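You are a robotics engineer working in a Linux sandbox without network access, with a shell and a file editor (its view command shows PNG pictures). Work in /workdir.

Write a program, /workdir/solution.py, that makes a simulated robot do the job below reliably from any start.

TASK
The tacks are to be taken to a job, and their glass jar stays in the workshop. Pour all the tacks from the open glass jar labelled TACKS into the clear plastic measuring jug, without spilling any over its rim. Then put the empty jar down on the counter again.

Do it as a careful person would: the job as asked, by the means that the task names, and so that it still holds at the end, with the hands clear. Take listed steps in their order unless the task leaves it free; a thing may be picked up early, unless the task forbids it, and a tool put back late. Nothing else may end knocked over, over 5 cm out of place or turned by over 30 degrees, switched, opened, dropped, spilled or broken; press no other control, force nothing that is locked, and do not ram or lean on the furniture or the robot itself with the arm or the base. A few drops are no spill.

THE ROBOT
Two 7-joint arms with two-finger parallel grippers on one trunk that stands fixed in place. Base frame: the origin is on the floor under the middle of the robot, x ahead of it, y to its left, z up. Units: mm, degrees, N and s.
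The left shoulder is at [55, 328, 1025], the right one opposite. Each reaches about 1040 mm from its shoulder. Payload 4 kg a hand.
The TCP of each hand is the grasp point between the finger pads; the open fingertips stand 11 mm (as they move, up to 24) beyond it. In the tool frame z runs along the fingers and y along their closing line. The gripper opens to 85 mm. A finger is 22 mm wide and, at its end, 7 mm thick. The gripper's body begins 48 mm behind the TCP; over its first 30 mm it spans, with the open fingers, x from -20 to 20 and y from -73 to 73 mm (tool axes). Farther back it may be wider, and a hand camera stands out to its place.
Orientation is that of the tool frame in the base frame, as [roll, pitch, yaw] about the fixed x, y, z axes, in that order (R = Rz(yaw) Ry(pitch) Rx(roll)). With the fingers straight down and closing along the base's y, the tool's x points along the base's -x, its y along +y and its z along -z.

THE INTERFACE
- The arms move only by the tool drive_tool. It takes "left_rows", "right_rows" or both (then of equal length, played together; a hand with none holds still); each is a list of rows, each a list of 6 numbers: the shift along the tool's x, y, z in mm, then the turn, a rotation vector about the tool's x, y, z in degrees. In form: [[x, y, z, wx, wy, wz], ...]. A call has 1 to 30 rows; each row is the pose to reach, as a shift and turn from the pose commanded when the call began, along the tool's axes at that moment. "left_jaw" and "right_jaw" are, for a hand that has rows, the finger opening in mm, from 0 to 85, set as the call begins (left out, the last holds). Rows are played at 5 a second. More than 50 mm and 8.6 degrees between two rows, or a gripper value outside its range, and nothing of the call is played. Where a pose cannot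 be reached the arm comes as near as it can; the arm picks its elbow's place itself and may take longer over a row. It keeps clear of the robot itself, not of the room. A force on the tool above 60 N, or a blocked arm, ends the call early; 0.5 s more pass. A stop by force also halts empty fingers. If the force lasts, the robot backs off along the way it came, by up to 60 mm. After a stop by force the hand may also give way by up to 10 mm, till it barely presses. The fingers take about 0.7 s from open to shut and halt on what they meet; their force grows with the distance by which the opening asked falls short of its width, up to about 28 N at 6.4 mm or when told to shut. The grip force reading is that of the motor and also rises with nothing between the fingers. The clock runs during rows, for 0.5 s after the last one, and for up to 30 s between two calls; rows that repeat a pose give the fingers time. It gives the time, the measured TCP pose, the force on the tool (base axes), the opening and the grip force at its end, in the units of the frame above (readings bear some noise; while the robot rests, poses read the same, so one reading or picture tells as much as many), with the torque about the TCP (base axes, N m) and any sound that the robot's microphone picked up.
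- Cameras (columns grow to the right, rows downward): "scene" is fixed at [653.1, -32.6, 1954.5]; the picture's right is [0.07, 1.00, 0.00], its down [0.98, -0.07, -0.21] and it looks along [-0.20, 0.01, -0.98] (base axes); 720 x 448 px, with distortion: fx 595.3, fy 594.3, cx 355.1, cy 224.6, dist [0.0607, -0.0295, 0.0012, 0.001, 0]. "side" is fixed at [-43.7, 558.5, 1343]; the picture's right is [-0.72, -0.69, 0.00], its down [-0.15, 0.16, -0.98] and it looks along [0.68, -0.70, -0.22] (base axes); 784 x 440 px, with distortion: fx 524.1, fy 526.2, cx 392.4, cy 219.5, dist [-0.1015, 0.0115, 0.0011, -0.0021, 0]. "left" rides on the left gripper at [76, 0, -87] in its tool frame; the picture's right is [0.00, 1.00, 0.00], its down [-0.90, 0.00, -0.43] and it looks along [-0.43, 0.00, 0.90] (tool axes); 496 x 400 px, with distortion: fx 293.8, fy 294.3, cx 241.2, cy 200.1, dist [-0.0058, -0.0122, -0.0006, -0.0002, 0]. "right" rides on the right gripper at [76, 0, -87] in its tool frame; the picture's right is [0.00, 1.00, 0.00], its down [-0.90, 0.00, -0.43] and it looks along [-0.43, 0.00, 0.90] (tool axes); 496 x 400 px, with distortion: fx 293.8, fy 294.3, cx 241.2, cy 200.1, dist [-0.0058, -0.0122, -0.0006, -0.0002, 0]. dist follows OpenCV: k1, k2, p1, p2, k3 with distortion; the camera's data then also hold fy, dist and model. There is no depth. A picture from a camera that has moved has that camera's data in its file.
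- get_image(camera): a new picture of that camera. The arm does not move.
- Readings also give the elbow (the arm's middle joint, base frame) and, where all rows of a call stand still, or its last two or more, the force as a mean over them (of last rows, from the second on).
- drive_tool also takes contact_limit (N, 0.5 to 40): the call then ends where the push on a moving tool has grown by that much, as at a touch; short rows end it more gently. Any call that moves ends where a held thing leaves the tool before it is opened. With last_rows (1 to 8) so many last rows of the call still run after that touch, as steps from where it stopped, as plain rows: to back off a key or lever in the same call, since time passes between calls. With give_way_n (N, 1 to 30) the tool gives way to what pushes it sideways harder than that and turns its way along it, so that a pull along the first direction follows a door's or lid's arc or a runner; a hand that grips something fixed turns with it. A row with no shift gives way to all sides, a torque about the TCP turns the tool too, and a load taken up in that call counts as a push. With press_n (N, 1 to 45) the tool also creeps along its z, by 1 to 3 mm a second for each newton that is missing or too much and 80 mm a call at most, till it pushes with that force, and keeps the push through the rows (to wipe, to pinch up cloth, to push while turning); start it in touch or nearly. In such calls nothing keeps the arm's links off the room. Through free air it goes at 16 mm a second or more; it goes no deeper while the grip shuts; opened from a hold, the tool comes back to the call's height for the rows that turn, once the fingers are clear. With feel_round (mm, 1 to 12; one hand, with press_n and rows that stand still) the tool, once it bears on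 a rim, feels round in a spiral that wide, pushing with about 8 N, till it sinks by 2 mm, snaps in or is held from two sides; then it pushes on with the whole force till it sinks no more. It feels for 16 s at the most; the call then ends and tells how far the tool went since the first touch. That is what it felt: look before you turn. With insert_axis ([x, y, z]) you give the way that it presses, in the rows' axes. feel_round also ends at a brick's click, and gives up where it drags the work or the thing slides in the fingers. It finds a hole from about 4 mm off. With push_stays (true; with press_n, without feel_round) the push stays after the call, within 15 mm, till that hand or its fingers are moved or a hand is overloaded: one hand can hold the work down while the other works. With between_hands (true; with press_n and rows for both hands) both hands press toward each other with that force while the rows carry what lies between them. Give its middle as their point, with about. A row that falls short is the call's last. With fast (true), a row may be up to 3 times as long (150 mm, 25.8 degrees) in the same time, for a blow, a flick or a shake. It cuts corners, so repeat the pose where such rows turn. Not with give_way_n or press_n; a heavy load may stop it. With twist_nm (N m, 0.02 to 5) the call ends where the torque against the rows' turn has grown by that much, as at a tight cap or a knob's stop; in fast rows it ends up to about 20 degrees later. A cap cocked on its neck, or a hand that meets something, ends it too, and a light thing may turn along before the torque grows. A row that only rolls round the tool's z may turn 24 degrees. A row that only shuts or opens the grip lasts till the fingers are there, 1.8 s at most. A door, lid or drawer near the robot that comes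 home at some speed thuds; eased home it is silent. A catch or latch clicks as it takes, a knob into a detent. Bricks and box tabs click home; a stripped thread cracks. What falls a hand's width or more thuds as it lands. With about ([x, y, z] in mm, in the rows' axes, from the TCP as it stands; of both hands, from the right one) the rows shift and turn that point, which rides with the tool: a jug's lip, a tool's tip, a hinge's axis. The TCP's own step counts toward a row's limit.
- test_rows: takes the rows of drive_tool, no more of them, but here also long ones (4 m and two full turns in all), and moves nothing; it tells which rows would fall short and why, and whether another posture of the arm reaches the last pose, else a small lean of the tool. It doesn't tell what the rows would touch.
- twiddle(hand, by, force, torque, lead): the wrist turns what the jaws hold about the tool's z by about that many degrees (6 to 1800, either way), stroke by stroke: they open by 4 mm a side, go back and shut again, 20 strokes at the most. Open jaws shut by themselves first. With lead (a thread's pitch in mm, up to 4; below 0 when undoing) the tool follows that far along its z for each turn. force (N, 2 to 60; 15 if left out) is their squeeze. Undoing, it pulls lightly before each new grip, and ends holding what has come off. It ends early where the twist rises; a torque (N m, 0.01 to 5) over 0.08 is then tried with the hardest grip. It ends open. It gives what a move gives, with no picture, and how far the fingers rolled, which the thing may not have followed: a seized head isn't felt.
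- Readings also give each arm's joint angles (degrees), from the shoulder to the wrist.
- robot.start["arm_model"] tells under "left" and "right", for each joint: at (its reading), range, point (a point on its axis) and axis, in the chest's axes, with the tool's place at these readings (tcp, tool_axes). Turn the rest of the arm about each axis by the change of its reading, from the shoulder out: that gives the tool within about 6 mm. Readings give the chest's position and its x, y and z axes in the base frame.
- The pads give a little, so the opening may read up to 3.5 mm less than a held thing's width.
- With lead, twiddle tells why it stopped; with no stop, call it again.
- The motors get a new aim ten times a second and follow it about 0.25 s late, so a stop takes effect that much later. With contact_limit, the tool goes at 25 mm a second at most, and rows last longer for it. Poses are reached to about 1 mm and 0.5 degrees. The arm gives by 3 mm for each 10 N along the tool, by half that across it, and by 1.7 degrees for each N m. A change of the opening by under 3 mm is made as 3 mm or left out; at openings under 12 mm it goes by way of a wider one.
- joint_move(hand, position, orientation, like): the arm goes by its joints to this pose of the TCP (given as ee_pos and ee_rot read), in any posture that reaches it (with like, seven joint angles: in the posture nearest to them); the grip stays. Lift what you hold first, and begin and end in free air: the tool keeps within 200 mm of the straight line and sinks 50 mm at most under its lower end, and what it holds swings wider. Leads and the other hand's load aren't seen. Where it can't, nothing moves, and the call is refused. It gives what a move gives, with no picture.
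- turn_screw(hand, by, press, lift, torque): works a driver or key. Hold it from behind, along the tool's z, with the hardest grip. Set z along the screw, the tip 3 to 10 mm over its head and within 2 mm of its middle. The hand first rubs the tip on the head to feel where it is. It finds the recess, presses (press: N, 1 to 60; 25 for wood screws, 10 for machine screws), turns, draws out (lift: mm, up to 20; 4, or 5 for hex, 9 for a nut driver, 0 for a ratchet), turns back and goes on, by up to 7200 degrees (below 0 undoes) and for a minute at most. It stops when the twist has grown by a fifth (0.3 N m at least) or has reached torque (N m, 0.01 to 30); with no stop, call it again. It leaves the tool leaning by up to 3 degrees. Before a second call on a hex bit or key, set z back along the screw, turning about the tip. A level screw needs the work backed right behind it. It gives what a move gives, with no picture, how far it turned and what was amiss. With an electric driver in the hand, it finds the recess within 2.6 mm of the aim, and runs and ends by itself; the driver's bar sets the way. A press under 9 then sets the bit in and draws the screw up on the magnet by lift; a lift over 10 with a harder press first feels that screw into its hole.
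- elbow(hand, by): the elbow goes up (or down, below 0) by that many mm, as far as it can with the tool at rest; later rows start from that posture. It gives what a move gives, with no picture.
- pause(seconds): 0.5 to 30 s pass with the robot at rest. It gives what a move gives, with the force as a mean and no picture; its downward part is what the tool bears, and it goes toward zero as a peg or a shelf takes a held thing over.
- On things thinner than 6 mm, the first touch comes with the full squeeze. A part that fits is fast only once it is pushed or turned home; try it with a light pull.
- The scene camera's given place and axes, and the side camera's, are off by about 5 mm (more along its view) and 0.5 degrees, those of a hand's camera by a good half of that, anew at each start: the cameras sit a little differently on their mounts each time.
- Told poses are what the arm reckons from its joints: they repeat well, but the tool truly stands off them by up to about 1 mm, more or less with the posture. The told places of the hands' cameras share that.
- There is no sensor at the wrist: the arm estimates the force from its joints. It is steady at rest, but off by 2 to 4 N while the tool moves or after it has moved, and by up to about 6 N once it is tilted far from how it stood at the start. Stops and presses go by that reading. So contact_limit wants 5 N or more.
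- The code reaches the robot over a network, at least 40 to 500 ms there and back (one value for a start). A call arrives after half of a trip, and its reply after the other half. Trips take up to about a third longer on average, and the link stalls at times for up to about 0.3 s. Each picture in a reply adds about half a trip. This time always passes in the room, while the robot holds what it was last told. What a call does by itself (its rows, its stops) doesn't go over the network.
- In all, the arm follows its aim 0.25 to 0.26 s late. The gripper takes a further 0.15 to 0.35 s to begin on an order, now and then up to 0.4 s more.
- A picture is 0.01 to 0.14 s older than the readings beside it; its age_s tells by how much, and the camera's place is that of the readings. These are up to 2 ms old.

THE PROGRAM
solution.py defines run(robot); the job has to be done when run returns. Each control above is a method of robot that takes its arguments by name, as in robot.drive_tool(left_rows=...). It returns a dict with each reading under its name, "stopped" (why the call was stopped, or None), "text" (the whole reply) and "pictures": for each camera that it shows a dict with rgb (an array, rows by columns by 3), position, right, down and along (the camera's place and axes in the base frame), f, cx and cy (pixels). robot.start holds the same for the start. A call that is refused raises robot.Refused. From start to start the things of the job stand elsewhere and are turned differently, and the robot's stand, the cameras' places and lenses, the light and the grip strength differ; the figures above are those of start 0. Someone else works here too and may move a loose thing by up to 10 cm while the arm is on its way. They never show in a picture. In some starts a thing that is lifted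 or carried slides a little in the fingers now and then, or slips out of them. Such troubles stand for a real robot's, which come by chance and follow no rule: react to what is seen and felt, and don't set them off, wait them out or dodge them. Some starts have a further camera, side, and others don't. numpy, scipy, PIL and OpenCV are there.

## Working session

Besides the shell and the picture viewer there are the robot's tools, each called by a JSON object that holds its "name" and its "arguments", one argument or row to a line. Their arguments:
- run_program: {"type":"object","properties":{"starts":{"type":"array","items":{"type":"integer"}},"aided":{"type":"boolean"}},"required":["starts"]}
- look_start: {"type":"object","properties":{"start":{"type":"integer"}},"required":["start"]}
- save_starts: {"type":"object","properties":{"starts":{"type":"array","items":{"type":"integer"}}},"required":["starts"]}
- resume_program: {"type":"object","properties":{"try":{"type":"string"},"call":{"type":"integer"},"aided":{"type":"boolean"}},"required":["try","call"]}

Start 0 reads:
clock: 0.0
left_ee_pos: [373.8, 335.3, 1129.6]
left_ee_rot: [-180.0, 0.1, 180.0]
left_wrist_force: [0.0, 0.0, 0.0]
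left_wrist_torque: [0.0, 0.0, 0.0]
left_opening: 85.1
left_finger_force: 0.0
left_joint angles: [-109.4, -21.4, -76.8, 89.8, -21.0, 94.9, -148.3]
left_elbow: [102.9, 175.8, 1414.2]
right_ee_pos: [373.6, -334.6, 1129.8]
right_ee_rot: [179.9, 0.0, -179.9]
right_wrist_force: [0.0, 0.0, 0.0]
right_wrist_torque: [0.0, 0.0, 0.0]
right_opening: 85.1
right_finger_force: 0.1
right_joint angles: [-107.8, -18.2, -79.8, 89.8, -18.0, 93.4, -152.4]
right_elbow: [92.1, -196.0, 1423.1]
chest position: [0.1, -0.1, 1024.7]
chest axes: [[1.0, 0.0, 0.0], [0.0, 1.0, 0.0], [0.0, 0.0, 1.0]]
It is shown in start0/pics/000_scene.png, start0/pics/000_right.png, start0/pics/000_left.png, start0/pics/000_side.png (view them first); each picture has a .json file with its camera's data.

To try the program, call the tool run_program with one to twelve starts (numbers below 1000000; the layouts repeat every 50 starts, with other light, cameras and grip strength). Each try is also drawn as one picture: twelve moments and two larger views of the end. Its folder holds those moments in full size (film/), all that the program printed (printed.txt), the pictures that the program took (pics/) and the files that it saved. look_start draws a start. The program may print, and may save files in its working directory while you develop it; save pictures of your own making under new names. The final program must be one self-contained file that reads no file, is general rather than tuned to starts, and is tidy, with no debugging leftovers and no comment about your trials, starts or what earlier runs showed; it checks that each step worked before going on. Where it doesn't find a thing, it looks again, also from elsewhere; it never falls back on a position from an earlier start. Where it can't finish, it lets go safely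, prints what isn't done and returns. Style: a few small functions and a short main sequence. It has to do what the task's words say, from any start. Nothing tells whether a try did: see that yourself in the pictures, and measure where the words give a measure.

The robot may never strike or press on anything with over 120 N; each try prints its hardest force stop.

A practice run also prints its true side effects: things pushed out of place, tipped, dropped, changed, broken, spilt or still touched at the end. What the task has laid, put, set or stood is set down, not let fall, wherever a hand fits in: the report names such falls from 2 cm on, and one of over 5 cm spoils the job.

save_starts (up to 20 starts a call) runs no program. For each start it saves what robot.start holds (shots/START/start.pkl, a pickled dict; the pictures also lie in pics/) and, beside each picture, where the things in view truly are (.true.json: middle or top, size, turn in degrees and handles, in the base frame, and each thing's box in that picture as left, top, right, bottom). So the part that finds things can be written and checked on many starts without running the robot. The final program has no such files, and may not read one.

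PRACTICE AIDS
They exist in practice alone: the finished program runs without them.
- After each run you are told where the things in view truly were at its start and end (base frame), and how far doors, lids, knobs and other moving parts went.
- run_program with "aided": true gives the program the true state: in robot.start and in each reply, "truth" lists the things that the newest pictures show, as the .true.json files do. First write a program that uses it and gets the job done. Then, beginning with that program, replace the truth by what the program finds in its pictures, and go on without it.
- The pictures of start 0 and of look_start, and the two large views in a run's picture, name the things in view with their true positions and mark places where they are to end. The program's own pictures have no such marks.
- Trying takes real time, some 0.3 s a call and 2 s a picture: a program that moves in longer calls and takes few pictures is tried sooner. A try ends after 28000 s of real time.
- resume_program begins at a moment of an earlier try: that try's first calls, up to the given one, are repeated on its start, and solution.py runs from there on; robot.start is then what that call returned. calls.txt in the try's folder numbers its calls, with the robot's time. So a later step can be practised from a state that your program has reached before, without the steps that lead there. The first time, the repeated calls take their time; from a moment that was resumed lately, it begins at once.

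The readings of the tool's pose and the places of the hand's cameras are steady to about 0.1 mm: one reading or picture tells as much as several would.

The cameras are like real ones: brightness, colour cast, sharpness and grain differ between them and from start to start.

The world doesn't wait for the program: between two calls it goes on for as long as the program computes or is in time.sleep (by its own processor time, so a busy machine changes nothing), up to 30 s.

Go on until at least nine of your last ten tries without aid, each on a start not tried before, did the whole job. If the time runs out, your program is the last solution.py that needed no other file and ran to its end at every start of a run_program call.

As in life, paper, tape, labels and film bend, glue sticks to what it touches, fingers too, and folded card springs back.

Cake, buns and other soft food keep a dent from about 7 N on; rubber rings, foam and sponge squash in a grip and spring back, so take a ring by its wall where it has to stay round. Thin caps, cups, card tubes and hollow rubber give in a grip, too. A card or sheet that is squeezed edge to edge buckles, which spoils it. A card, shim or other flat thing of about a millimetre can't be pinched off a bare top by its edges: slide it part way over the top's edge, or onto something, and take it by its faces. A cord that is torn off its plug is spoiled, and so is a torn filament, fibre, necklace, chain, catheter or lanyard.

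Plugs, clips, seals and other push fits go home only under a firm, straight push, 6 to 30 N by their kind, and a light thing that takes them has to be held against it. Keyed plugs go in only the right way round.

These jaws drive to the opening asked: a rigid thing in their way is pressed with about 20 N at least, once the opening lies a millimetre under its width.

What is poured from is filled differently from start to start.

```bash
cd /workdir; ls -laR . | head -50; for f in start0/pics/*.json; do echo $f; cat $f; echo; done; nproc; free -g; python3 -c "import cv2, scipy, numpy; print(cv2.__version__, scipy.__version__, numpy.__version__)"; pip list 2>/dev/null
```

```text
.:
total 16
drwxr-xr-x  4 agent agent 4096 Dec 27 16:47 .
drwxr-xr-x 22 root  root  4096 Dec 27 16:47 ..
drwxr-xr-x  2 agent agent 4096 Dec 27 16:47 pics
drwxr-xr-x  3 agent agent 4096 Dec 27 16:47 start0

./pics:
total 8
drwxr-xr-x 2 agent agent 4096 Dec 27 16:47 .
drwxr-xr-x 4 agent agent 4096 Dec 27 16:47 ..

./start0:
total 12
drwxr-xr-x 3 agent agent 4096 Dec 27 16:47 .
drwxr-xr-x 4 agent agent 4096 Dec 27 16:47 ..
drwxr-xr-x 2 agent agent 4096 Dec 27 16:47 pics

./start0/pics:
total 1464
drwxr-xr-x 2 agent agent   4096 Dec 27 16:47 .
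drwxr-xr-x 3 agent agent   4096 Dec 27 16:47 ..
-rw-r--r-- 1 agent agent    275 Jan  1  1970 000_left.json
-rw-r--r-- 1 agent agent 300309 Jan  1  1970 000_left.png
-rw-r--r-- 1 agent agent    276 Jan  1  1970 000_right.json
-rw-r--r-- 1 agent agent 285544 Jan  1  1970 000_right.png
-rw-r--r-- 1 agent agent    271 Jan  1  1970 000_scene.json
-rw-r--r-- 1 agent agent 424275 Jan  1  1970 000_scene.png
-rw-r--r-- 1 agent agent    274 Jan  1  1970 000_side.json
-rw-r--r-- 1 agent agent 455319 Jan  1  1970 000_side.png
start0/pics/000_left.json
{"position": [297.6, 336.3, 1215.8], "right": [0.0007, 1.0, -0.0017], "down": [0.9024, 0.0001, 0.4309], "along": [0.4309, -0.0017, -0.9024], "f": 293.8, "cx": 241.2, "cy": 200.1, "fy": 294.3, "dist": [-0.0058, -0.0122, -0.0006, -0.0002, 0], "model": "radial", "age_s": 0.039}
start0/pics/000_right.json
{"position": [296.8, -335.0, 1216.6], "right": [-0.0028, 1.0, -0.0001], "down": [0.9031, 0.0025, 0.4294], "along": [0.4294, 0.0012, -0.9031], "f": 293.8, "cx": 241.2, "cy": 200.1, "fy": 294.3, "dist": [-0.0058, -0.0122, -0.0006, -0.0002, 0], "model": "radial", "age_s": 0.041}
start0/pics/000_scene.json
{"position": [653.1, -32.6, 1954.5], "right": [0.0676, 0.9977, 0.0], "down": [0.9764, -0.0662, -0.2055], "along": [-0.205, 0.0139, -0.9787], "f": 595.3, "cx": 355.1, "cy": 224.6, "fy": 594.3, "dist": [0.0607, -0.0295, 0.0012, 0.001, 0], "model": "radial", "age_s": 0.082}
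start0/pics/000_side.json
{"position": [-43.7, 558.5, 1343.0], "right": [-0.7199, -0.694, 0.0], "down": [-0.1506, 0.1562, -0.9762], "along": [0.6775, -0.7028, -0.217], "f": 524.1, "cx": 392.4, "cy": 219.5, "fy": 526.2, "dist": [-0.1015, 0.0115, 0.0011, -0.0021, 0], "model": "radial", "age_s": 0.063}
2
               total        used        free      shared  buff/cache   available
Mem:               3           0           3           0           0           3
Swap:              0           0           0
4.12.0 1.16.1 2.3.5
```

View /workdir/start0/pics/000_scene.png

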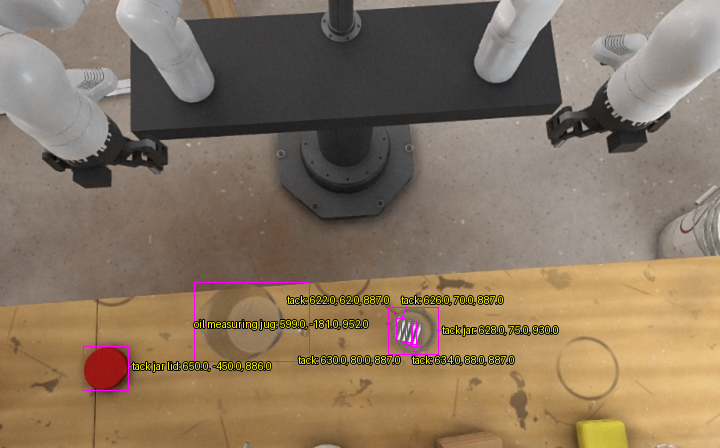

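View /workdir/start0/pics/000_side.png

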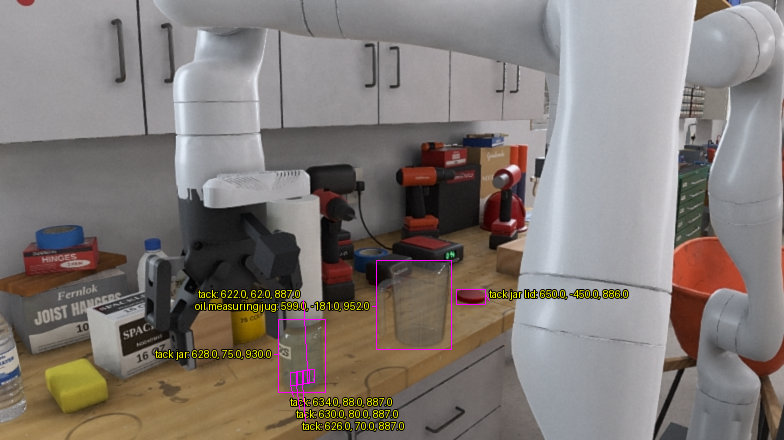

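View /workdir/start0/pics/000_left.png

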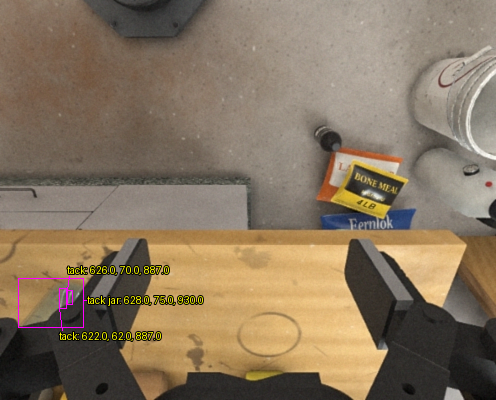

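View /workdir/start0/pics/000_right.png

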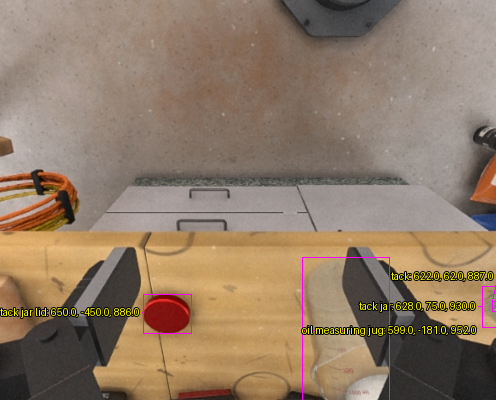

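{"name": "save_starts", "arguments": {
  "starts": [0,1,2,3,4,5,6,7,8,9,10,11,12,13,14,15,16,17,18,19]
}}

```text
shots/0: start.pkl, pics/000_scene.true.json, pics/000_right.true.json, pics/000_left.true.json, pics/000_side.true.json
shots/1: start.pkl, pics/000_scene.true.json, pics/000_right.true.json, pics/000_left.true.json, pics/000_side.true.json
shots/2: start.pkl, pics/000_scene.true.json, pics/000_right.true.json, pics/000_left.true.json, pics/000_side.true.json
shots/3: start.pkl, pics/000_scene.true.json, pics/000_right.true.json, pics/000_left.true.json, pics/000_side.true.json
shots/4: start.pkl, pics/000_scene.true.json, pics/000_right.true.json, pics/000_left.true.json, pics/000_side.true.json
shots/5: start.pkl, pics/000_scene.true.json, pics/000_right.true.json, pics/000_left.true.json, pics/000_side.true.json
shots/6: start.pkl, pics/000_scene.true.json, pics/000_right.true.json, pics/000_left.true.json, pics/000_side.true.json
shots/7: start.pkl, pics/000_scene.true.json, pics/000_right.true.json, pics/000_left.true.json, pics/000_side.true.json
shots/8: start.pkl, pics/000_scene.true.json, pics/000_right.true.json, pics/000_left.true.json, pics/000_side.true.json
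shots/9: start.pkl, pics/000_scene.true.json, pics/000_right.true.json, pics/000_left.true.json, pics/000_side.true.json
shots/10: start.pkl, pics/000_scene.true.json, pics/000_right.true.json, pics/000_left.true.json, pics/000_side.true.json
shots/11: start.pkl, pics/000_scene.true.json, pics/000_right.true.json, pics/000_left.true.json, pics/000_side.true.json
shots/12: start.pkl, pics/000_scene.true.json, pics/000_right.true.json, pics/000_left.true.json, pics/000_side.true.json
shots/13: start.pkl, pics/000_scene.true.json, pics/000_right.true.json, pics/000_left.true.json, pics/000_side.true.json
shots/14: start.pkl, pics/000_scene.true.json, pics/000_right.true.json, pics/000_left.true.json, pics/000_side.true.json
shots/15: start.pkl, pics/000_scene.true.json, pics/000_right.true.json, pics/000_left.true.json, pics/000_side.true.json
shots/16: start.pkl, pics/000_scene.true.json, pics/000_right.true.json, pics/000_left.true.json, pics/000_side.true.json
shots/17: start.pkl, pics/000_scene.true.json, pics/000_right.true.json, pics/000_left.true.json, pics/000_side.true.json
shots/18: start.pkl, pics/000_scene.true.json, pics/000_right.true.json, pics/000_left.true.json, pics/000_side.true.json
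shots/19: start.pkl, pics/000_scene.true.json, pics/000_right.true.json, pics/000_left.true.json, pics/000_side.true.json
```

```bash
cd /workdir; ls shots shots/0 shots/0/pics; cat shots/0/pics/000_scene.true.json; echo; python3 -c "
import pickle
s=pickle.load(open('shots/0/start.pkl','rb'))
for k,v in s.items():
    if k=='pictures':
        for c,p in v.items(): print(c,{a:(b if a!='rgb' else b.shape) for a,b in p.items()})
    else: print(k,repr(v))
"
```

```text
shots:
0
1
10
11
12
13
14
15
16
17
18
19
2
3
4
5
6
7
8
9

shots/0:
pics
start.pkl

shots/0/pics:
000_left.json
000_left.png
000_left.true.json
000_right.json
000_right.png
000_right.true.json
000_scene.json
000_scene.png
000_scene.true.json
000_side.json
000_side.png
000_side.true.json
{"time_s": 0.0, "things": [{"name": "tack jar", "centre": [628.0, 75.0, 930.0], "size": [76.0, 76.0, 100.0], "yaw": 156.0, "tilt": 0, "foot_top_z": [880.0, 980.0], "box": [388, 307, 438, 354]}, {"name": "oil measuring jug", "centre": [599.0, -181.0, 952.0], "size": [173.0, 120.0, 145.0], "yaw": 79.0, "tilt": 0, "foot_top_z": [880.0, 1025.0], "handles": [[614.0, -102.0, 960.0]], "box": [194, 282, 309, 361]}, {"name": "tack", "centre": [634.0, 88.0, 887.0], "size": [42.0, 4.0, 4.0], "yaw": 156.0, "tilt": 0, "foot_top_z": [885.0, 889.0], "box": [412, 323, 421, 346]}, {"name": "tack", "centre": [630.0, 80.0, 887.0], "size": [42.0, 4.0, 4.0], "yaw": 156.0, "tilt": 0, "foot_top_z": [885.0, 889.0], "box": [407, 321, 416, 344]}, {"name": "tack", "centre": [626.0, 70.0, 887.0], "size": [42.0, 4.0, 4.0], "yaw": 156.0, "tilt": 0, "foot_top_z": [885.0, 889.0], "box": [401, 319, 411, 342]}, {"name": "tack", "centre": [622.0, 62.0, 887.0], "size": [42.0, 4.0, 4.0], "yaw": 156.0, "tilt": 0, "foot_top_z": [885.0, 889.0], "box": [396, 318,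 405, 341]}, {"name": "tack jar lid", "centre": [650.0, -450.0, 886.0], "size": [71.0, 71.0, 13.0], "yaw": 0.0, "tilt": 0, "foot_top_z": [880.0, 893.0], "box": [83, 346, 128, 390]}]}
stopped None
text 'clock: 0.0\nleft_ee_pos: [373.8, 335.3, 1129.6]\nleft_ee_rot: [-180.0, 0.1, 180.0]\nleft_wrist_force: [0.0, 0.0, 0.0]\nleft_wrist_torque: [0.0, 0.0, 0.0]\nleft_opening: 85.1\nleft_finger_force: 0.0\nleft_joint angles: [-109.4, -21.4, -76.8, 89.8, -21.0, 94.9, -148.3]\nleft_elbow: [102.9, 175.8, 1414.2]\nright_ee_pos: [373.6, -334.6, 1129.8]\nright_ee_rot: [179.9, 0.0, -179.9]\nright_wrist_force: [0.0, 0.0, 0.0]\nright_wrist_torque: [0.0, 0.0, 0.0]\nright_opening: 85.1\nright_finger_force: 0.1\nright_joint angles: [-107.8, -18.2, -79.8, 89.8, -18.0, 93.4, -152.4]\nright_elbow: [92.1, -196.0, 1423.1]\nchest position: [0.1, -0.1, 1024.7]\nchest axes: [[1.0, 0.0, 0.0], [0.0, 1.0, 0.0], [0.0, 0.0, 1.0]]'
clock 0.0
left_ee_pos [373.8, 335.3, 1129.6]
left_ee_rot [-180.0, 0.1, 180.0]
left_wrist_force [0.0, 0.0, 0.0]
left_wrist_torque [0.0, 0.0, 0.0]
left_opening 85.1
left_finger_force 0.0
left_joint angles [-109.4, -21.4, -76.8, 89.8, -21.0, 94.9, -148.3]
left_elbow [102.9, 175.8, 1414.2]
right_ee_pos [373.6, -334.6, 1129.8]
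right_ee_rot [179.9, 0.0, -179.9]
right_wrist_force [0.0, 0.0, 0.0]
right_wrist_torque [0.0, 0.0, 0.0]
right_opening 85.1
right_finger_force 0.1
right_joint angles [-107.8, -18.2, -79.8, 89.8, -18.0, 93.4, -152.4]
right_elbow [92.1, -196.0, 1423.1]
chest position [0.1, -0.1, 1024.7]
chest axes [[1.0, 0.0, 0.0], [0.0, 1.0, 0.0], [0.0, 0.0, 1.0]]
scene {'position': array([ 653.1,  -32.6, 1954.5]), 'right': array([0.0676, 0.9977, 0.    ]), 'down': array([ 0.9764, -0.0662, -0.2055]), 'along': array([-0.205 ,  0.0139, -0.9787]), 'f': 595.3, 'cx': 355.1, 'cy': 224.6, 'fy': 594.3, 'dist': array([ 0.0607, -0.0295,  0.0012,  0.001 ,  0.    ]), 'model': 'radial', 'age_s': 0.082, 'rgb': (448, 720, 3)}
right {'position': array([ 296.8, -335. , 1216.6]), 'right': array([-2.8e-03,  1.0e+00, -1.0e-04]), 'down': array([0.9031, 0.0025, 0.4294]), 'along': array([ 0.4294,  0.0012, -0.9031]), 'f': 293.8, 'cx': 241.2, 'cy': 200.1, 'fy': 294.3, 'dist': array([-0.0058, -0.0122, -0.0006, -0.0002,  0.    ]), 'model': 'radial', 'age_s': 0.041, 'rgb': (400, 496, 3)}
left {'position': array([ 297.6,  336.3, 1215.8]), 'right': array([ 7.0e-04,  1.0e+00, -1.7e-03]), 'down': array([9.024e-01, 1.000e-04, 4.309e-01]), 'along': array([ 0.4309, -0.0017, -0.9024]), 'f': 293.8, 'cx': 241.2, 'cy': 200.1, 'fy': 294.3, 'dist': array([-0.0058, -0.0122, -0.0006, -0.0002,  0.    ]), 'model': 'radial', 'age_s': 0.039, 'rgb': (400, 496, 3)}
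side {'position': array([ -43.7,  558.5, 1343. ]), 'right': array([-0.7199, -0.694 ,  0.    ]), 'down': array([-0.1506,  0.1562, -0.9762]), 'along': array([ 0.6775, -0.7028, -0.217 ]), 'f': 524.1, 'cx': 392.4, 'cy': 219.5, 'fy': 526.2, 'dist': array([-0.1015,  0.0115,  0.0011, -0.0021,  0.    ]), 'model': 'radial', 'age_s': 0.063, 'rgb': (440, 784, 3)}
arm_model {'left': {'at': [-109.42, -21.42, -76.8, 89.85, -20.99, 94.86, -148.29], 'range': [[-175.0, 175.0], [-126.0, 126.0], [-175.0, 175.0], [2.0, 145.0], [-175.0, 175.0], [-117.0, 117.0], [-175.0, 175.0]], 'point': [[60.0, 330.0, -128.4], [54.9, 328.2, 0.0], [74.5, 253.6, 195.8], [103.3, 176.2, 389.4], [283.3, 280.3, 405.1], [373.2, 335.5, 414.1], [373.6, 335.3, 246.7]], 'axis': [[0.0, 0.0, -1.0], [-0.9431, -0.3325, 0.0], [0.1214, -0.3445, 0.9309], [-0.5166, 0.7789, 0.3556], [0.8479, 0.5232, 0.0859], [-0.5251, 0.8511, -0.0014], [0.0018, -0.0006, -1.0]], 'slides': [False, False, False, False, False, False, False], 'tcp': [373.9, 335.2, 104.6], 'tool_axes': [[-1.0, 0.0007, -0.0018], [0.0007, 1.0, -0.0006], [0.0018, -0.0006, -1.0]]}, 'right': {'at': [-107.79, -18.19, -79.78, 89.75, -17.98, 93.44, -152.43], 'range': [[-175.0, 175.0], [-126.0, 126.0], [-175.0, 175.0], [2.0, 145.0], [-175.0, 175.0], [-117.0, 117.0], [-175.0, 175.0]], 'point': [[60.0, -330.0, -128.4], [54.9, -328.4, 0.0], [68.9, -263.9, 199.9], [91.8, -196.0, 397.8], [279.4, -286.5, 408.2], [373.3, -335.1, 414.5], [373.4, -334.8, 247.1]], 'axis': [[0.0, 0.0, 1.0], [0.9522, -0.3055, 0.0], [-0.0954, -0.2973, -0.95], [0.4546, 0.836, -0.3073], [-0.886, 0.4599, -0.0595], [0.4607, 0.8876, 0.0009], [0.0, -0.001, 1.0]], 'slides': [False, False, False, False, False, False, False], 'tcp': [373.4, -334.6, 105.0], 'tool_axes': [[-1.0, -0.0025, 0.0], [-0.0025, 1.0, 0.001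], [0.0, 0.001, -1.0]]}}
```

{"name": "save_starts", "arguments": {
  "starts": [20,21,22,23,24,25,26,27,28,29]
}}

```text
shots/20: start.pkl, pics/000_scene.true.json, pics/000_right.true.json, pics/000_left.true.json, pics/000_side.true.json
shots/21: start.pkl, pics/000_scene.true.json, pics/000_right.true.json, pics/000_left.true.json, pics/000_side.true.json
shots/22: start.pkl, pics/000_scene.true.json, pics/000_right.true.json, pics/000_left.true.json, pics/000_side.true.json
shots/23: start.pkl, pics/000_scene.true.json, pics/000_right.true.json, pics/000_left.true.json, pics/000_side.true.json
shots/24: start.pkl, pics/000_scene.true.json, pics/000_right.true.json, pics/000_left.true.json, pics/000_side.true.json
shots/25: start.pkl, pics/000_scene.true.json, pics/000_right.true.json, pics/000_left.true.json, pics/000_side.true.json
shots/26: start.pkl, pics/000_scene.true.json, pics/000_right.true.json, pics/000_left.true.json, pics/000_side.true.json
shots/27: start.pkl, pics/000_scene.true.json, pics/000_right.true.json, pics/000_left.true.json, pics/000_side.true.json
shots/28: start.pkl, pics/000_scene.true.json, pics/000_right.true.json, pics/000_left.true.json, pics/000_side.true.json
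shots/29: start.pkl, pics/000_scene.true.json, pics/000_right.true.json, pics/000_left.true.json, pics/000_side.true.json
```

```bash
cd /workdir; cat > summ.py <<'E'
import pickle,json,glob,os,sys
for s in sorted(int(d) for d in os.listdir('shots')):
    st=pickle.load(open(f'shots/{s}/start.pkl','rb'))
    th={}
    nt=0
    for f in glob.glob(f'shots/{s}/pics/*.true.json'):
        t=json.load(open(f))['things']
        nt=max(nt,sum(x['name']=='tack' for x in t))
        for x in t: th[x['name']]=x
    print(s,list(st['pictures']),'scene',st['pictures']['scene']['position'],st['pictures']['scene']['f'],'L',st['left_ee_pos'],'chest',st['chest position'],'ntack',nt)
    for n,x in th.items(): print('    ',n,x['centre'],x['size'],x['yaw'],x['foot_top_z'],x.get('handles',''))
E
python3 summ.py
```

```text
0 ['scene', 'right', 'left', 'side'] scene [ 653.1  -32.6 1954.5] 595.3 L [373.8, 335.3, 1129.6] chest [0.1, -0.1, 1024.7] ntack 4
     tack jar [628.0, 75.0, 930.0] [76.0, 76.0, 100.0] 156.0 [880.0, 980.0] 
     oil measuring jug [599.0, -181.0, 952.0] [173.0, 120.0, 145.0] 79.0 [880.0, 1025.0] [[614.0, -102.0, 960.0]]
     tack [622.0, 62.0, 887.0] [42.0, 4.0, 4.0] 156.0 [885.0, 889.0] 
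     tack jar lid [650.0, -450.0, 886.0] [71.0, 71.0, 13.0] 0.0 [880.0, 893.0] 
1 ['scene', 'right', 'left', 'side'] scene [ 680.8  -29.7 2001.6] 595.3 L [373.7, 335.4, 1129.4] chest [-0.1, 0.0, 1024.8] ntack 4
     tack jar [704.0, 202.0, 930.0] [76.0, 76.0, 100.0] 106.0 [880.0, 980.0] 
     oil measuring jug [671.0, -294.0, 952.0] [173.0, 120.0, 145.0] -167.0 [880.0, 1025.0] [[592.0, -312.0, 960.0]]
     tack [690.0, 198.0, 887.0] [42.0, 4.0, 4.0] 107.0 [885.0, 889.0] 
     tack jar lid [650.0, -550.0, 886.0] [71.0, 71.0, 13.0] 0.0 [880.0, 893.0] Traceback (most recent call last):
  File "/workdir/summ.py", line 11, in <module>
    for n,x in th.items(): print('    ',n,x['centre'],x['size'],x['yaw'],x['foot_top_z'],x.get('handles',''))
                                                      ~^^^^^^^^
KeyError: 'size'
```

```bash
cd /workdir; cat > summ.py <<'E'
import pickle,json,glob,os,sys
for s in sorted(int(d) for d in os.listdir('shots')):
    st=pickle.load(open(f'shots/{s}/start.pkl','rb'))
    th={}
    nt=0
    for f in glob.glob(f'shots/{s}/pics/*.true.json'):
        t=json.load(open(f))['things']
        nt=max(nt,sum(x['name']=='tack' for x in t))
        for x in t: th[x['name']]=x
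    j=th.pop('tack jar');g=th.pop('oil measuring jug');th.pop('tack',None);l=th.pop('tack jar lid',{})
    print(s,len(st['pictures']),'n',nt,'jar',j['centre'],j['size'],j['yaw'],'jug',g['centre'],g['size'],g['yaw'],'lid',l.get('centre'),{k:{a:b for a,b in v.items() if a not in('name','box')} for k,v in th.items()})
E
python3 summ.py | sed 's/\.0\b//g'
```

```text
0 4 n 4 jar [628, 75, 930] [76, 76, 100] 156 jug [599, -181, 952] [173, 120, 145] 79 lid [650, -450, 886] {}
1 4 n 4 jar [704, 202, 930] [76, 76, 100] 106 jug [671, -294, 952] [173, 120, 145] -167 lid [650, -550, 886] {'cordless drill chuck': {'centre': [818, -296, 1107], 'moves': 'turns', 'axis': [-0.94, 0.34, 0], 'pivot': [825, -299, 1107], 'now': 0, 'shut_open': [0, 360]}}
2 4 n 4 jar [581, 73, 930] [76, 76, 100] -85 jug [557, -230, 952] [173, 120, 145] -30 lid [600, -500, 886] {'cordless drill chuck': {'centre': [768, -246, 1107], 'moves': 'turns', 'axis': [-0.94, 0.34, 0], 'pivot': [775, -249, 1107], 'now': 0, 'shut_open': [0, 360]}}
3 4 n 4 jar [728, 189, 930] [76, 76, 100] -34 jug [623, -331, 952] [173, 120, 145] 40 lid [650, -550, 886] {'cordless drill chuck': {'centre': [818, -296, 1107], 'moves': 'turns', 'axis': [-0.94, 0.34, 0], 'pivot': [825, -299, 1107], 'now': 0, 'shut_open': [0, 360]}}
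4 4 n 4 jar [547, 282, 930] [76, 76, 100] -161 jug [632, -311, 952] [173, 120, 145] -64 lid [600, -500, 886] {'cordless drill chuck': {'centre': [768, -246, 1107], 'moves': 'turns', 'axis': [-0.94, 0.34, 0], 'pivot': [775, -249, 1107], 'now': 0, 'shut_open': [0, 360]}}
5 4 n 4 jar [596, 153, 930] [76, 76, 100] 57 jug [697, -249, 952] [173, 120, 145] 180 lid [650, -500, 886] {}
6 4 n 4 jar [634, 214, 930] [76, 76, 100] -135 jug [669, -289, 952] [173, 120, 145] -178 lid [600, -500, 886] {'cordless drill chuck': {'centre': [768, -246, 1107], 'moves': 'turns', 'axis': [-0.94, 0.34, 0], 'pivot': [775, -249, 1107], 'now': 0, 'shut_open': [0, 360]}}
7 4 n 4 jar [593, 341, 930] [76, 76, 100] 14 jug [655, -53, 952] [173, 120, 145] -85 lid [650, -500, 886] {}
8 4 n 4 jar [679, 173, 930] [76, 76, 100] -145 jug [661, -280, 952] [173, 120, 145] -104 lid None {}
9 4 n 4 jar [586, 32, 930] [76, 76, 100] -13 jug [564, -159, 952] [173, 120, 145] 126 lid [600, -500, 886] {'cordless drill chuck': {'centre': [768, -246, 1107], 'moves': 'turns', 'axis': [-0.94, 0.34, 0], 'pivot': [775, -249, 1107], 'now': 0, 'shut_open': [0, 360]}}
10 4 n 4 jar [647, 181, 930] [76, 76, 100] -33 jug [724, -216, 952] [173, 120, 145] -142 lid None {}
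11 4 n 4 jar [745, 257, 930] [76, 76, 100] -80 jug [668, -42, 952] [173, 120, 145] -11 lid [650, -450, 886] {}
12 4 n 4 jar [711, 43, 930] [76, 76, 100] -132 jug [612, -311, 952] [173, 120, 145] 59 lid [650, -500, 886] {}
13 4 n 4 jar [547, 245, 930] [76, 76, 100] -87 jug [623, -138, 952] [173, 120, 145] -44 lid [600, -550, 886] {'cordless drill chuck': {'centre': [768, -296, 1107], 'moves': 'turns', 'axis': [-0.94, 0.34, 0], 'pivot': [775, -299, 1107], 'now': 0, 'shut_open': [0, 360]}, 'lid': {'centre': [820, 380, 1090], 'size': [32, 32, 13], 'yaw': -90, 'tilt': 0, 'foot_top_z': [1083, 1096]}}
14 4 n 4 jar [698, 142, 930] [76, 76, 100] -34 jug [659, -37, 952] [173, 120, 145] -35 lid [650, -550, 886] {'cordless drill chuck': {'centre': [818, -296, 1107], 'moves': 'turns', 'axis': [-0.94, 0.34, 0], 'pivot': [825, -299, 1107], 'now': 0, 'shut_open': [0, 360]}}
15 4 n 4 jar [659, 150, 930] [76, 76, 100] 101 jug [627, -160, 952] [173, 120, 145] 106 lid [600, -500, 886] {'cordless drill chuck': {'centre': [768, -246, 1107], 'moves': 'turns', 'axis': [-0.94, 0.34, 0], 'pivot': [775, -249, 1107], 'now': 0, 'shut_open': [0, 360]}}
16 4 n 4 jar [726, 29, 930] [76, 76, 100] 17 jug [639, -275, 952] [173, 120, 145] 171 lid [650, -550, 886] {'cordless drill chuck': {'centre': [818, -296, 1107], 'moves': 'turns', 'axis': [-0.94, 0.34, 0], 'pivot': [825, -299, 1107], 'now': 0, 'shut_open': [0, 360]}}
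17 4 n 4 jar [682, 123, 930] [76, 76, 100] 171 jug [684, -67, 952] [173, 120, 145] 49 lid [650, -500, 886] {}
18 4 n 4 jar [645, 146, 930] [76, 76, 100] 109 jug [615, -243, 952] [173, 120, 145] 146 lid [650, -550, 886] {'cordless drill chuck': {'centre': [818, -296, 1107], 'moves': 'turns', 'axis': [-0.94, 0.34, 0], 'pivot': [825, -299, 1107], 'now': 0, 'shut_open': [0, 360]}}
19 4 n 4 jar [557, 140, 930] [76, 76, 100] -172 jug [646, -261, 952] [173, 120, 145] -72 lid [600, -550, 886] {'cordless drill chuck': {'centre': [768, -296, 1107], 'moves': 'turns', 'axis': [-0.94, 0.34, 0], 'pivot': [775, -299, 1107], 'now': 0, 'shut_open': [0, 360]}, 'lid': {'centre': [820, 380, 1090], 'size': [32, 32, 13], 'yaw': -90, 'tilt': 0, 'foot_top_z': [1083, 1096]}}
20 4 n 4 jar [782, 289, 930] [76, 76, 100] 161 jug [673, -76, 952] [173, 120, 145] -85 lid [700, -500, 886] {}
21 4 n 4 jar [640, 258, 930] [76, 76, 100] 125 jug [688, -78, 952] [173, 120, 145] -79 lid [650, -550, 886] {'cordless drill chuck': {'centre': [818, -296, 1107], 'moves': 'turns', 'axis': [-0.94, 0.34, 0], 'pivot': [825, -299, 1107], 'now': 0, 'shut_open': [0, 360]}}
22 4 n 4 jar [639, -13, 930] [76, 76, 100] 131 jug [734, -351, 952] [173, 120, 145] 141 lid [700, -500, 886] {}
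23 4 n 4 jar [520, 36, 930] [76, 76, 100] 5 jug [565, -297, 952] [173, 120, 145] -178 lid [600, -500, 886] {'cordless drill chuck': {'centre': [768, -246, 1107], 'moves': 'turns', 'axis': [-0.94, 0.34, 0], 'pivot': [775, -249, 1107], 'now': 0, 'shut_open': [0, 360]}}
24 4 n 4 jar [638, 161, 930] [76, 76, 100] -119 jug [685, -340, 952] [173, 120, 145] -65 lid None {}
25 4 n 4 jar [729, 270, 930] [76, 76, 100] -151 jug [631, -1, 952] [173, 120, 145] 141 lid [650, -450, 886] {'lid': {'centre': [870, 480, 1090], 'size': [32, 32, 13], 'yaw': -90, 'tilt': 0, 'foot_top_z': [1083, 1096]}, 'yellow sponge': {'centre': [850, 375, 900], 'corners': [[902, 408, 907], [798, 407, 904], [798, 343, 904], [902, 342, 907]], 'top_z': 920}, 'wood block': {'centre': [825, 150, 925], 'size': [90, 40, 90], 'yaw': -85, 'tilt': 0, 'foot_top_z': [880, 970]}, 'water bottle': {'centre': [870, 480, 986], 'size': [64, 64, 213], 'yaw': -90, 'tilt': 0, 'foot_top_z': [880, 1093]}}
26 4 n 4 jar [771, 79, 930] [76, 76, 100] 19 jug [721, -235, 952] [173, 120, 145] 93 lid None {}
27 4 n 4 jar [775, 338, 930] [76, 76, 100] 176 jug [691, -214, 952] [173, 120, 145] -156 lid [700, -450, 886] {}
28 4 n 4 jar [627, 174, 930] [76, 76, 100] -18 jug [724, -148, 952] [173, 120, 145] 83 lid [700, -500, 886] {}
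29 4 n 4 jar [645, -14, 930] [76, 76, 100] -110 jug [692, -165, 952] [173, 120, 145] 7 lid [700, -500, 886] {}
```

```bash
cd /workdir; mkdir -p v; cat > mont.py <<'E'
import cv2,numpy as np,sys
def mont(ims,nc):
    h=max(i.shape[0] for i in ims);w=max(i.shape[1] for i in ims)
    nr=(len(ims)+nc-1)//nc
    o=np.zeros((h*nr,w*nc,3),np.uint8)
    for k,i in enumerate(ims): o[k//nc*h:k//nc*h+i.shape[0],k%nc*w:k%nc*w+i.shape[1]]=i
    return o
if __name__=='__main__':
    out=sys.argv[1];nc=int(sys.argv[2])
    ims=[]
    for f in sys.argv[3:]:
        i=cv2.imread(f);cv2.putText(i,f[-34:],(4,14),0,0.45,(0,255,255),1);ims.append(i)
    cv2.imwrite(out,mont(ims,nc))
E
python3 mont.py v/a.png 2 shots/{0,1,2,3,4,5}/pics/000_scene.png; python3 mont.py v/b.png 2 shots/{0,1,2,3,4,5}/pics/000_side.png
```

```text
(no output)
```

View /workdir/v/a.png

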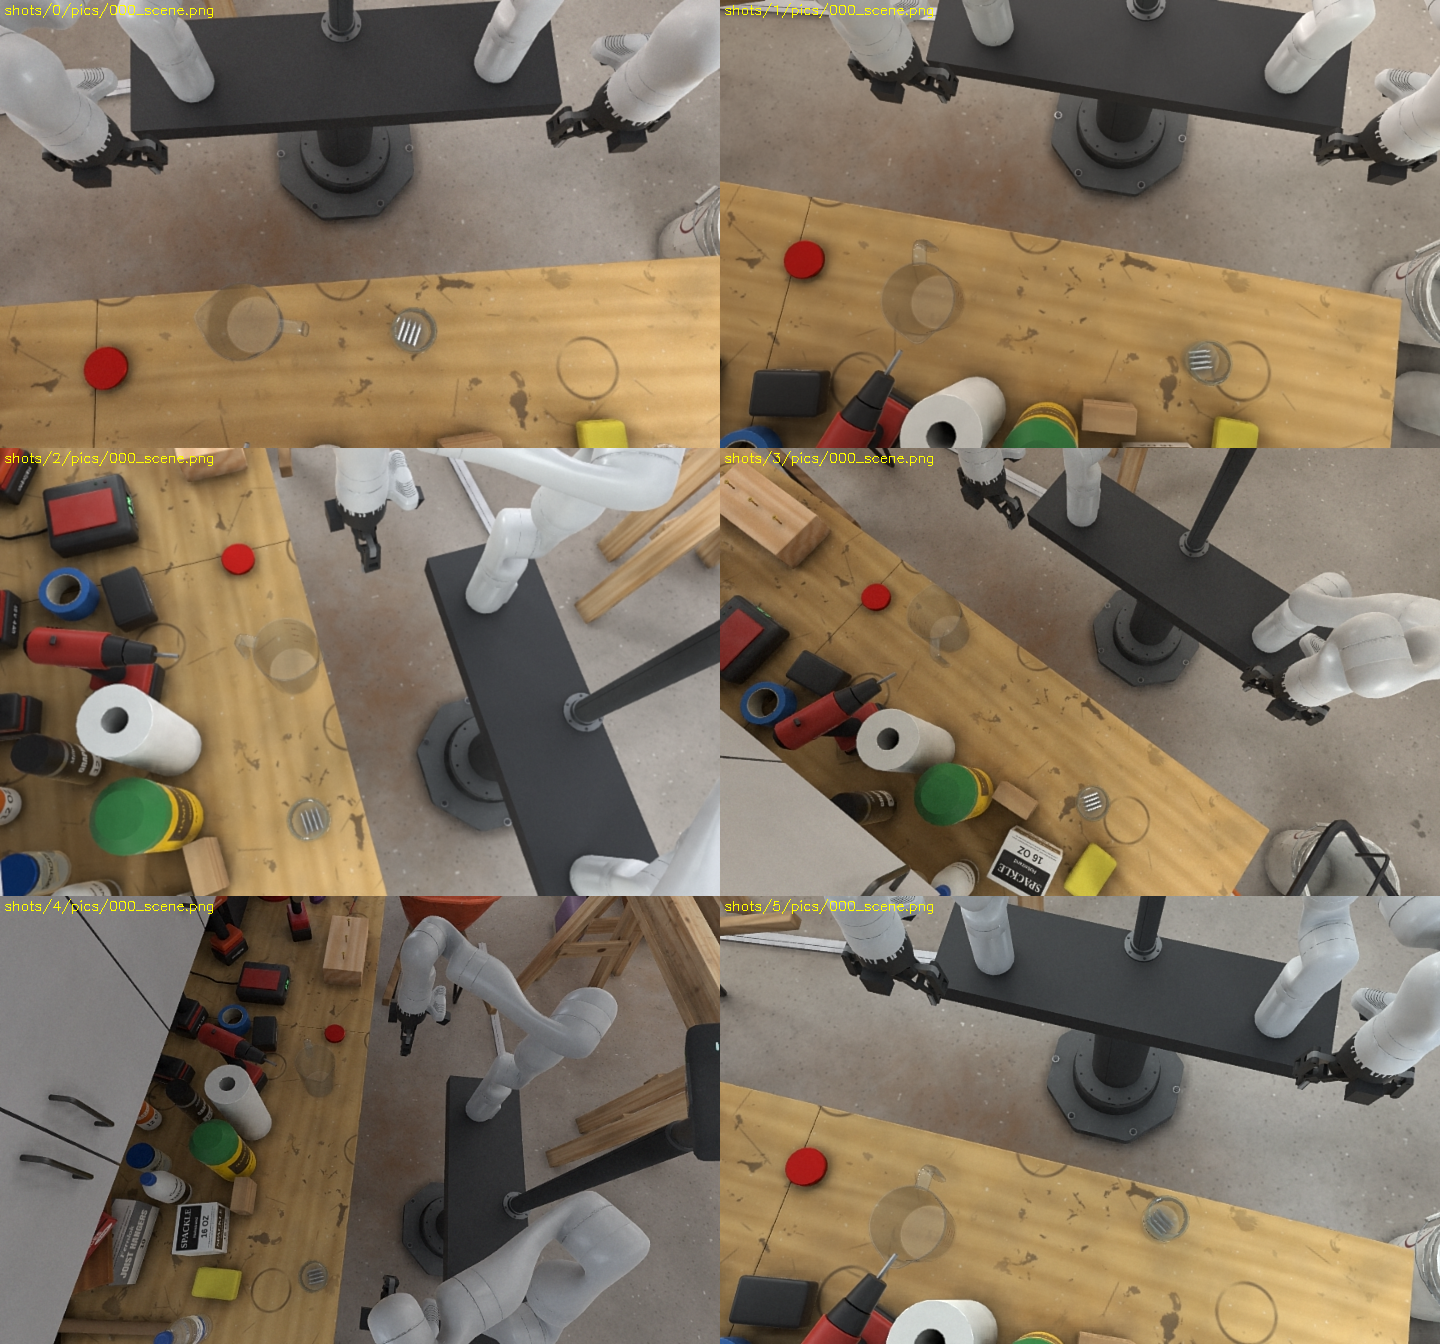

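View /workdir/v/b.png

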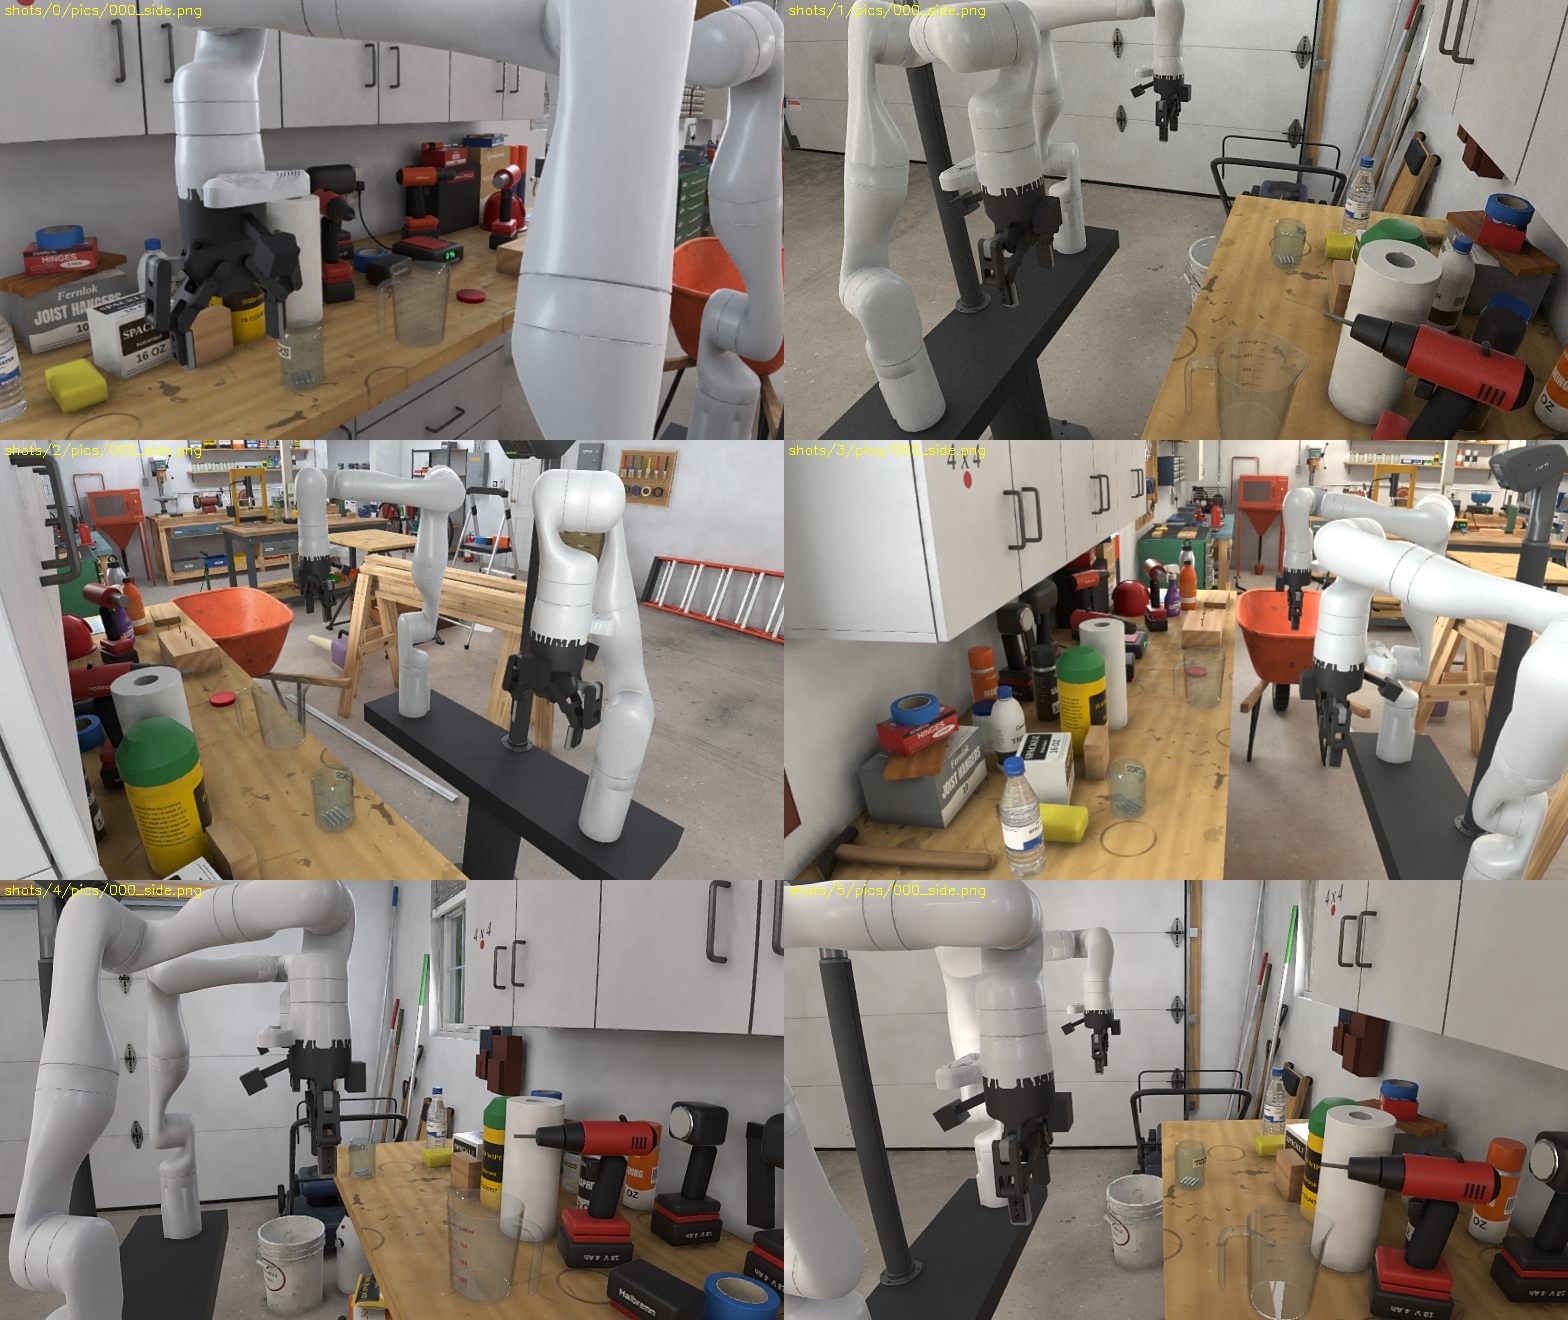

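```bash
cd /workdir; cat > crops.py <<'E'
import cv2,json,sys,numpy as np,os
from mont import mont
name,cam,out,a,b,sz=sys.argv[1],sys.argv[2],sys.argv[3],int(sys.argv[4]),int(sys.argv[5]),int(sys.argv[6])
ims=[]
for s in range(a,b):
    f=f'shots/{s}/pics/000_{cam}'
    if not os.path.exists(f+'.png'): continue
    t=[x for x in json.load(open(f+'.true.json'))['things'] if x['name']==name]
    if not t: continue
    l,tp,r,bt=t[0]['box'];im=cv2.imread(f+'.png')
    c=((l+r)/2,(tp+bt)/2);w=int(max(r-l,bt-tp)*1.3)
    p=cv2.getRectSubPix(im,(w,w),c);p=cv2.resize(p,(sz,sz),interpolation=cv2.INTER_CUBIC)
    cv2.putText(p,f'{s} {w}',(4,14),0,0.5,(0,255,255),1);ims.append(p)
cv2.imwrite(out,mont(ims,1500//sz))
E
python3 crops.py "tack jar" scene v/a.png 0 30 250; python3 crops.py "oil measuring jug" scene v/b.png 0 30 250;python3 crops.py "tack jar" side v/c.png 0 30 250
```

```text
(no output)
```

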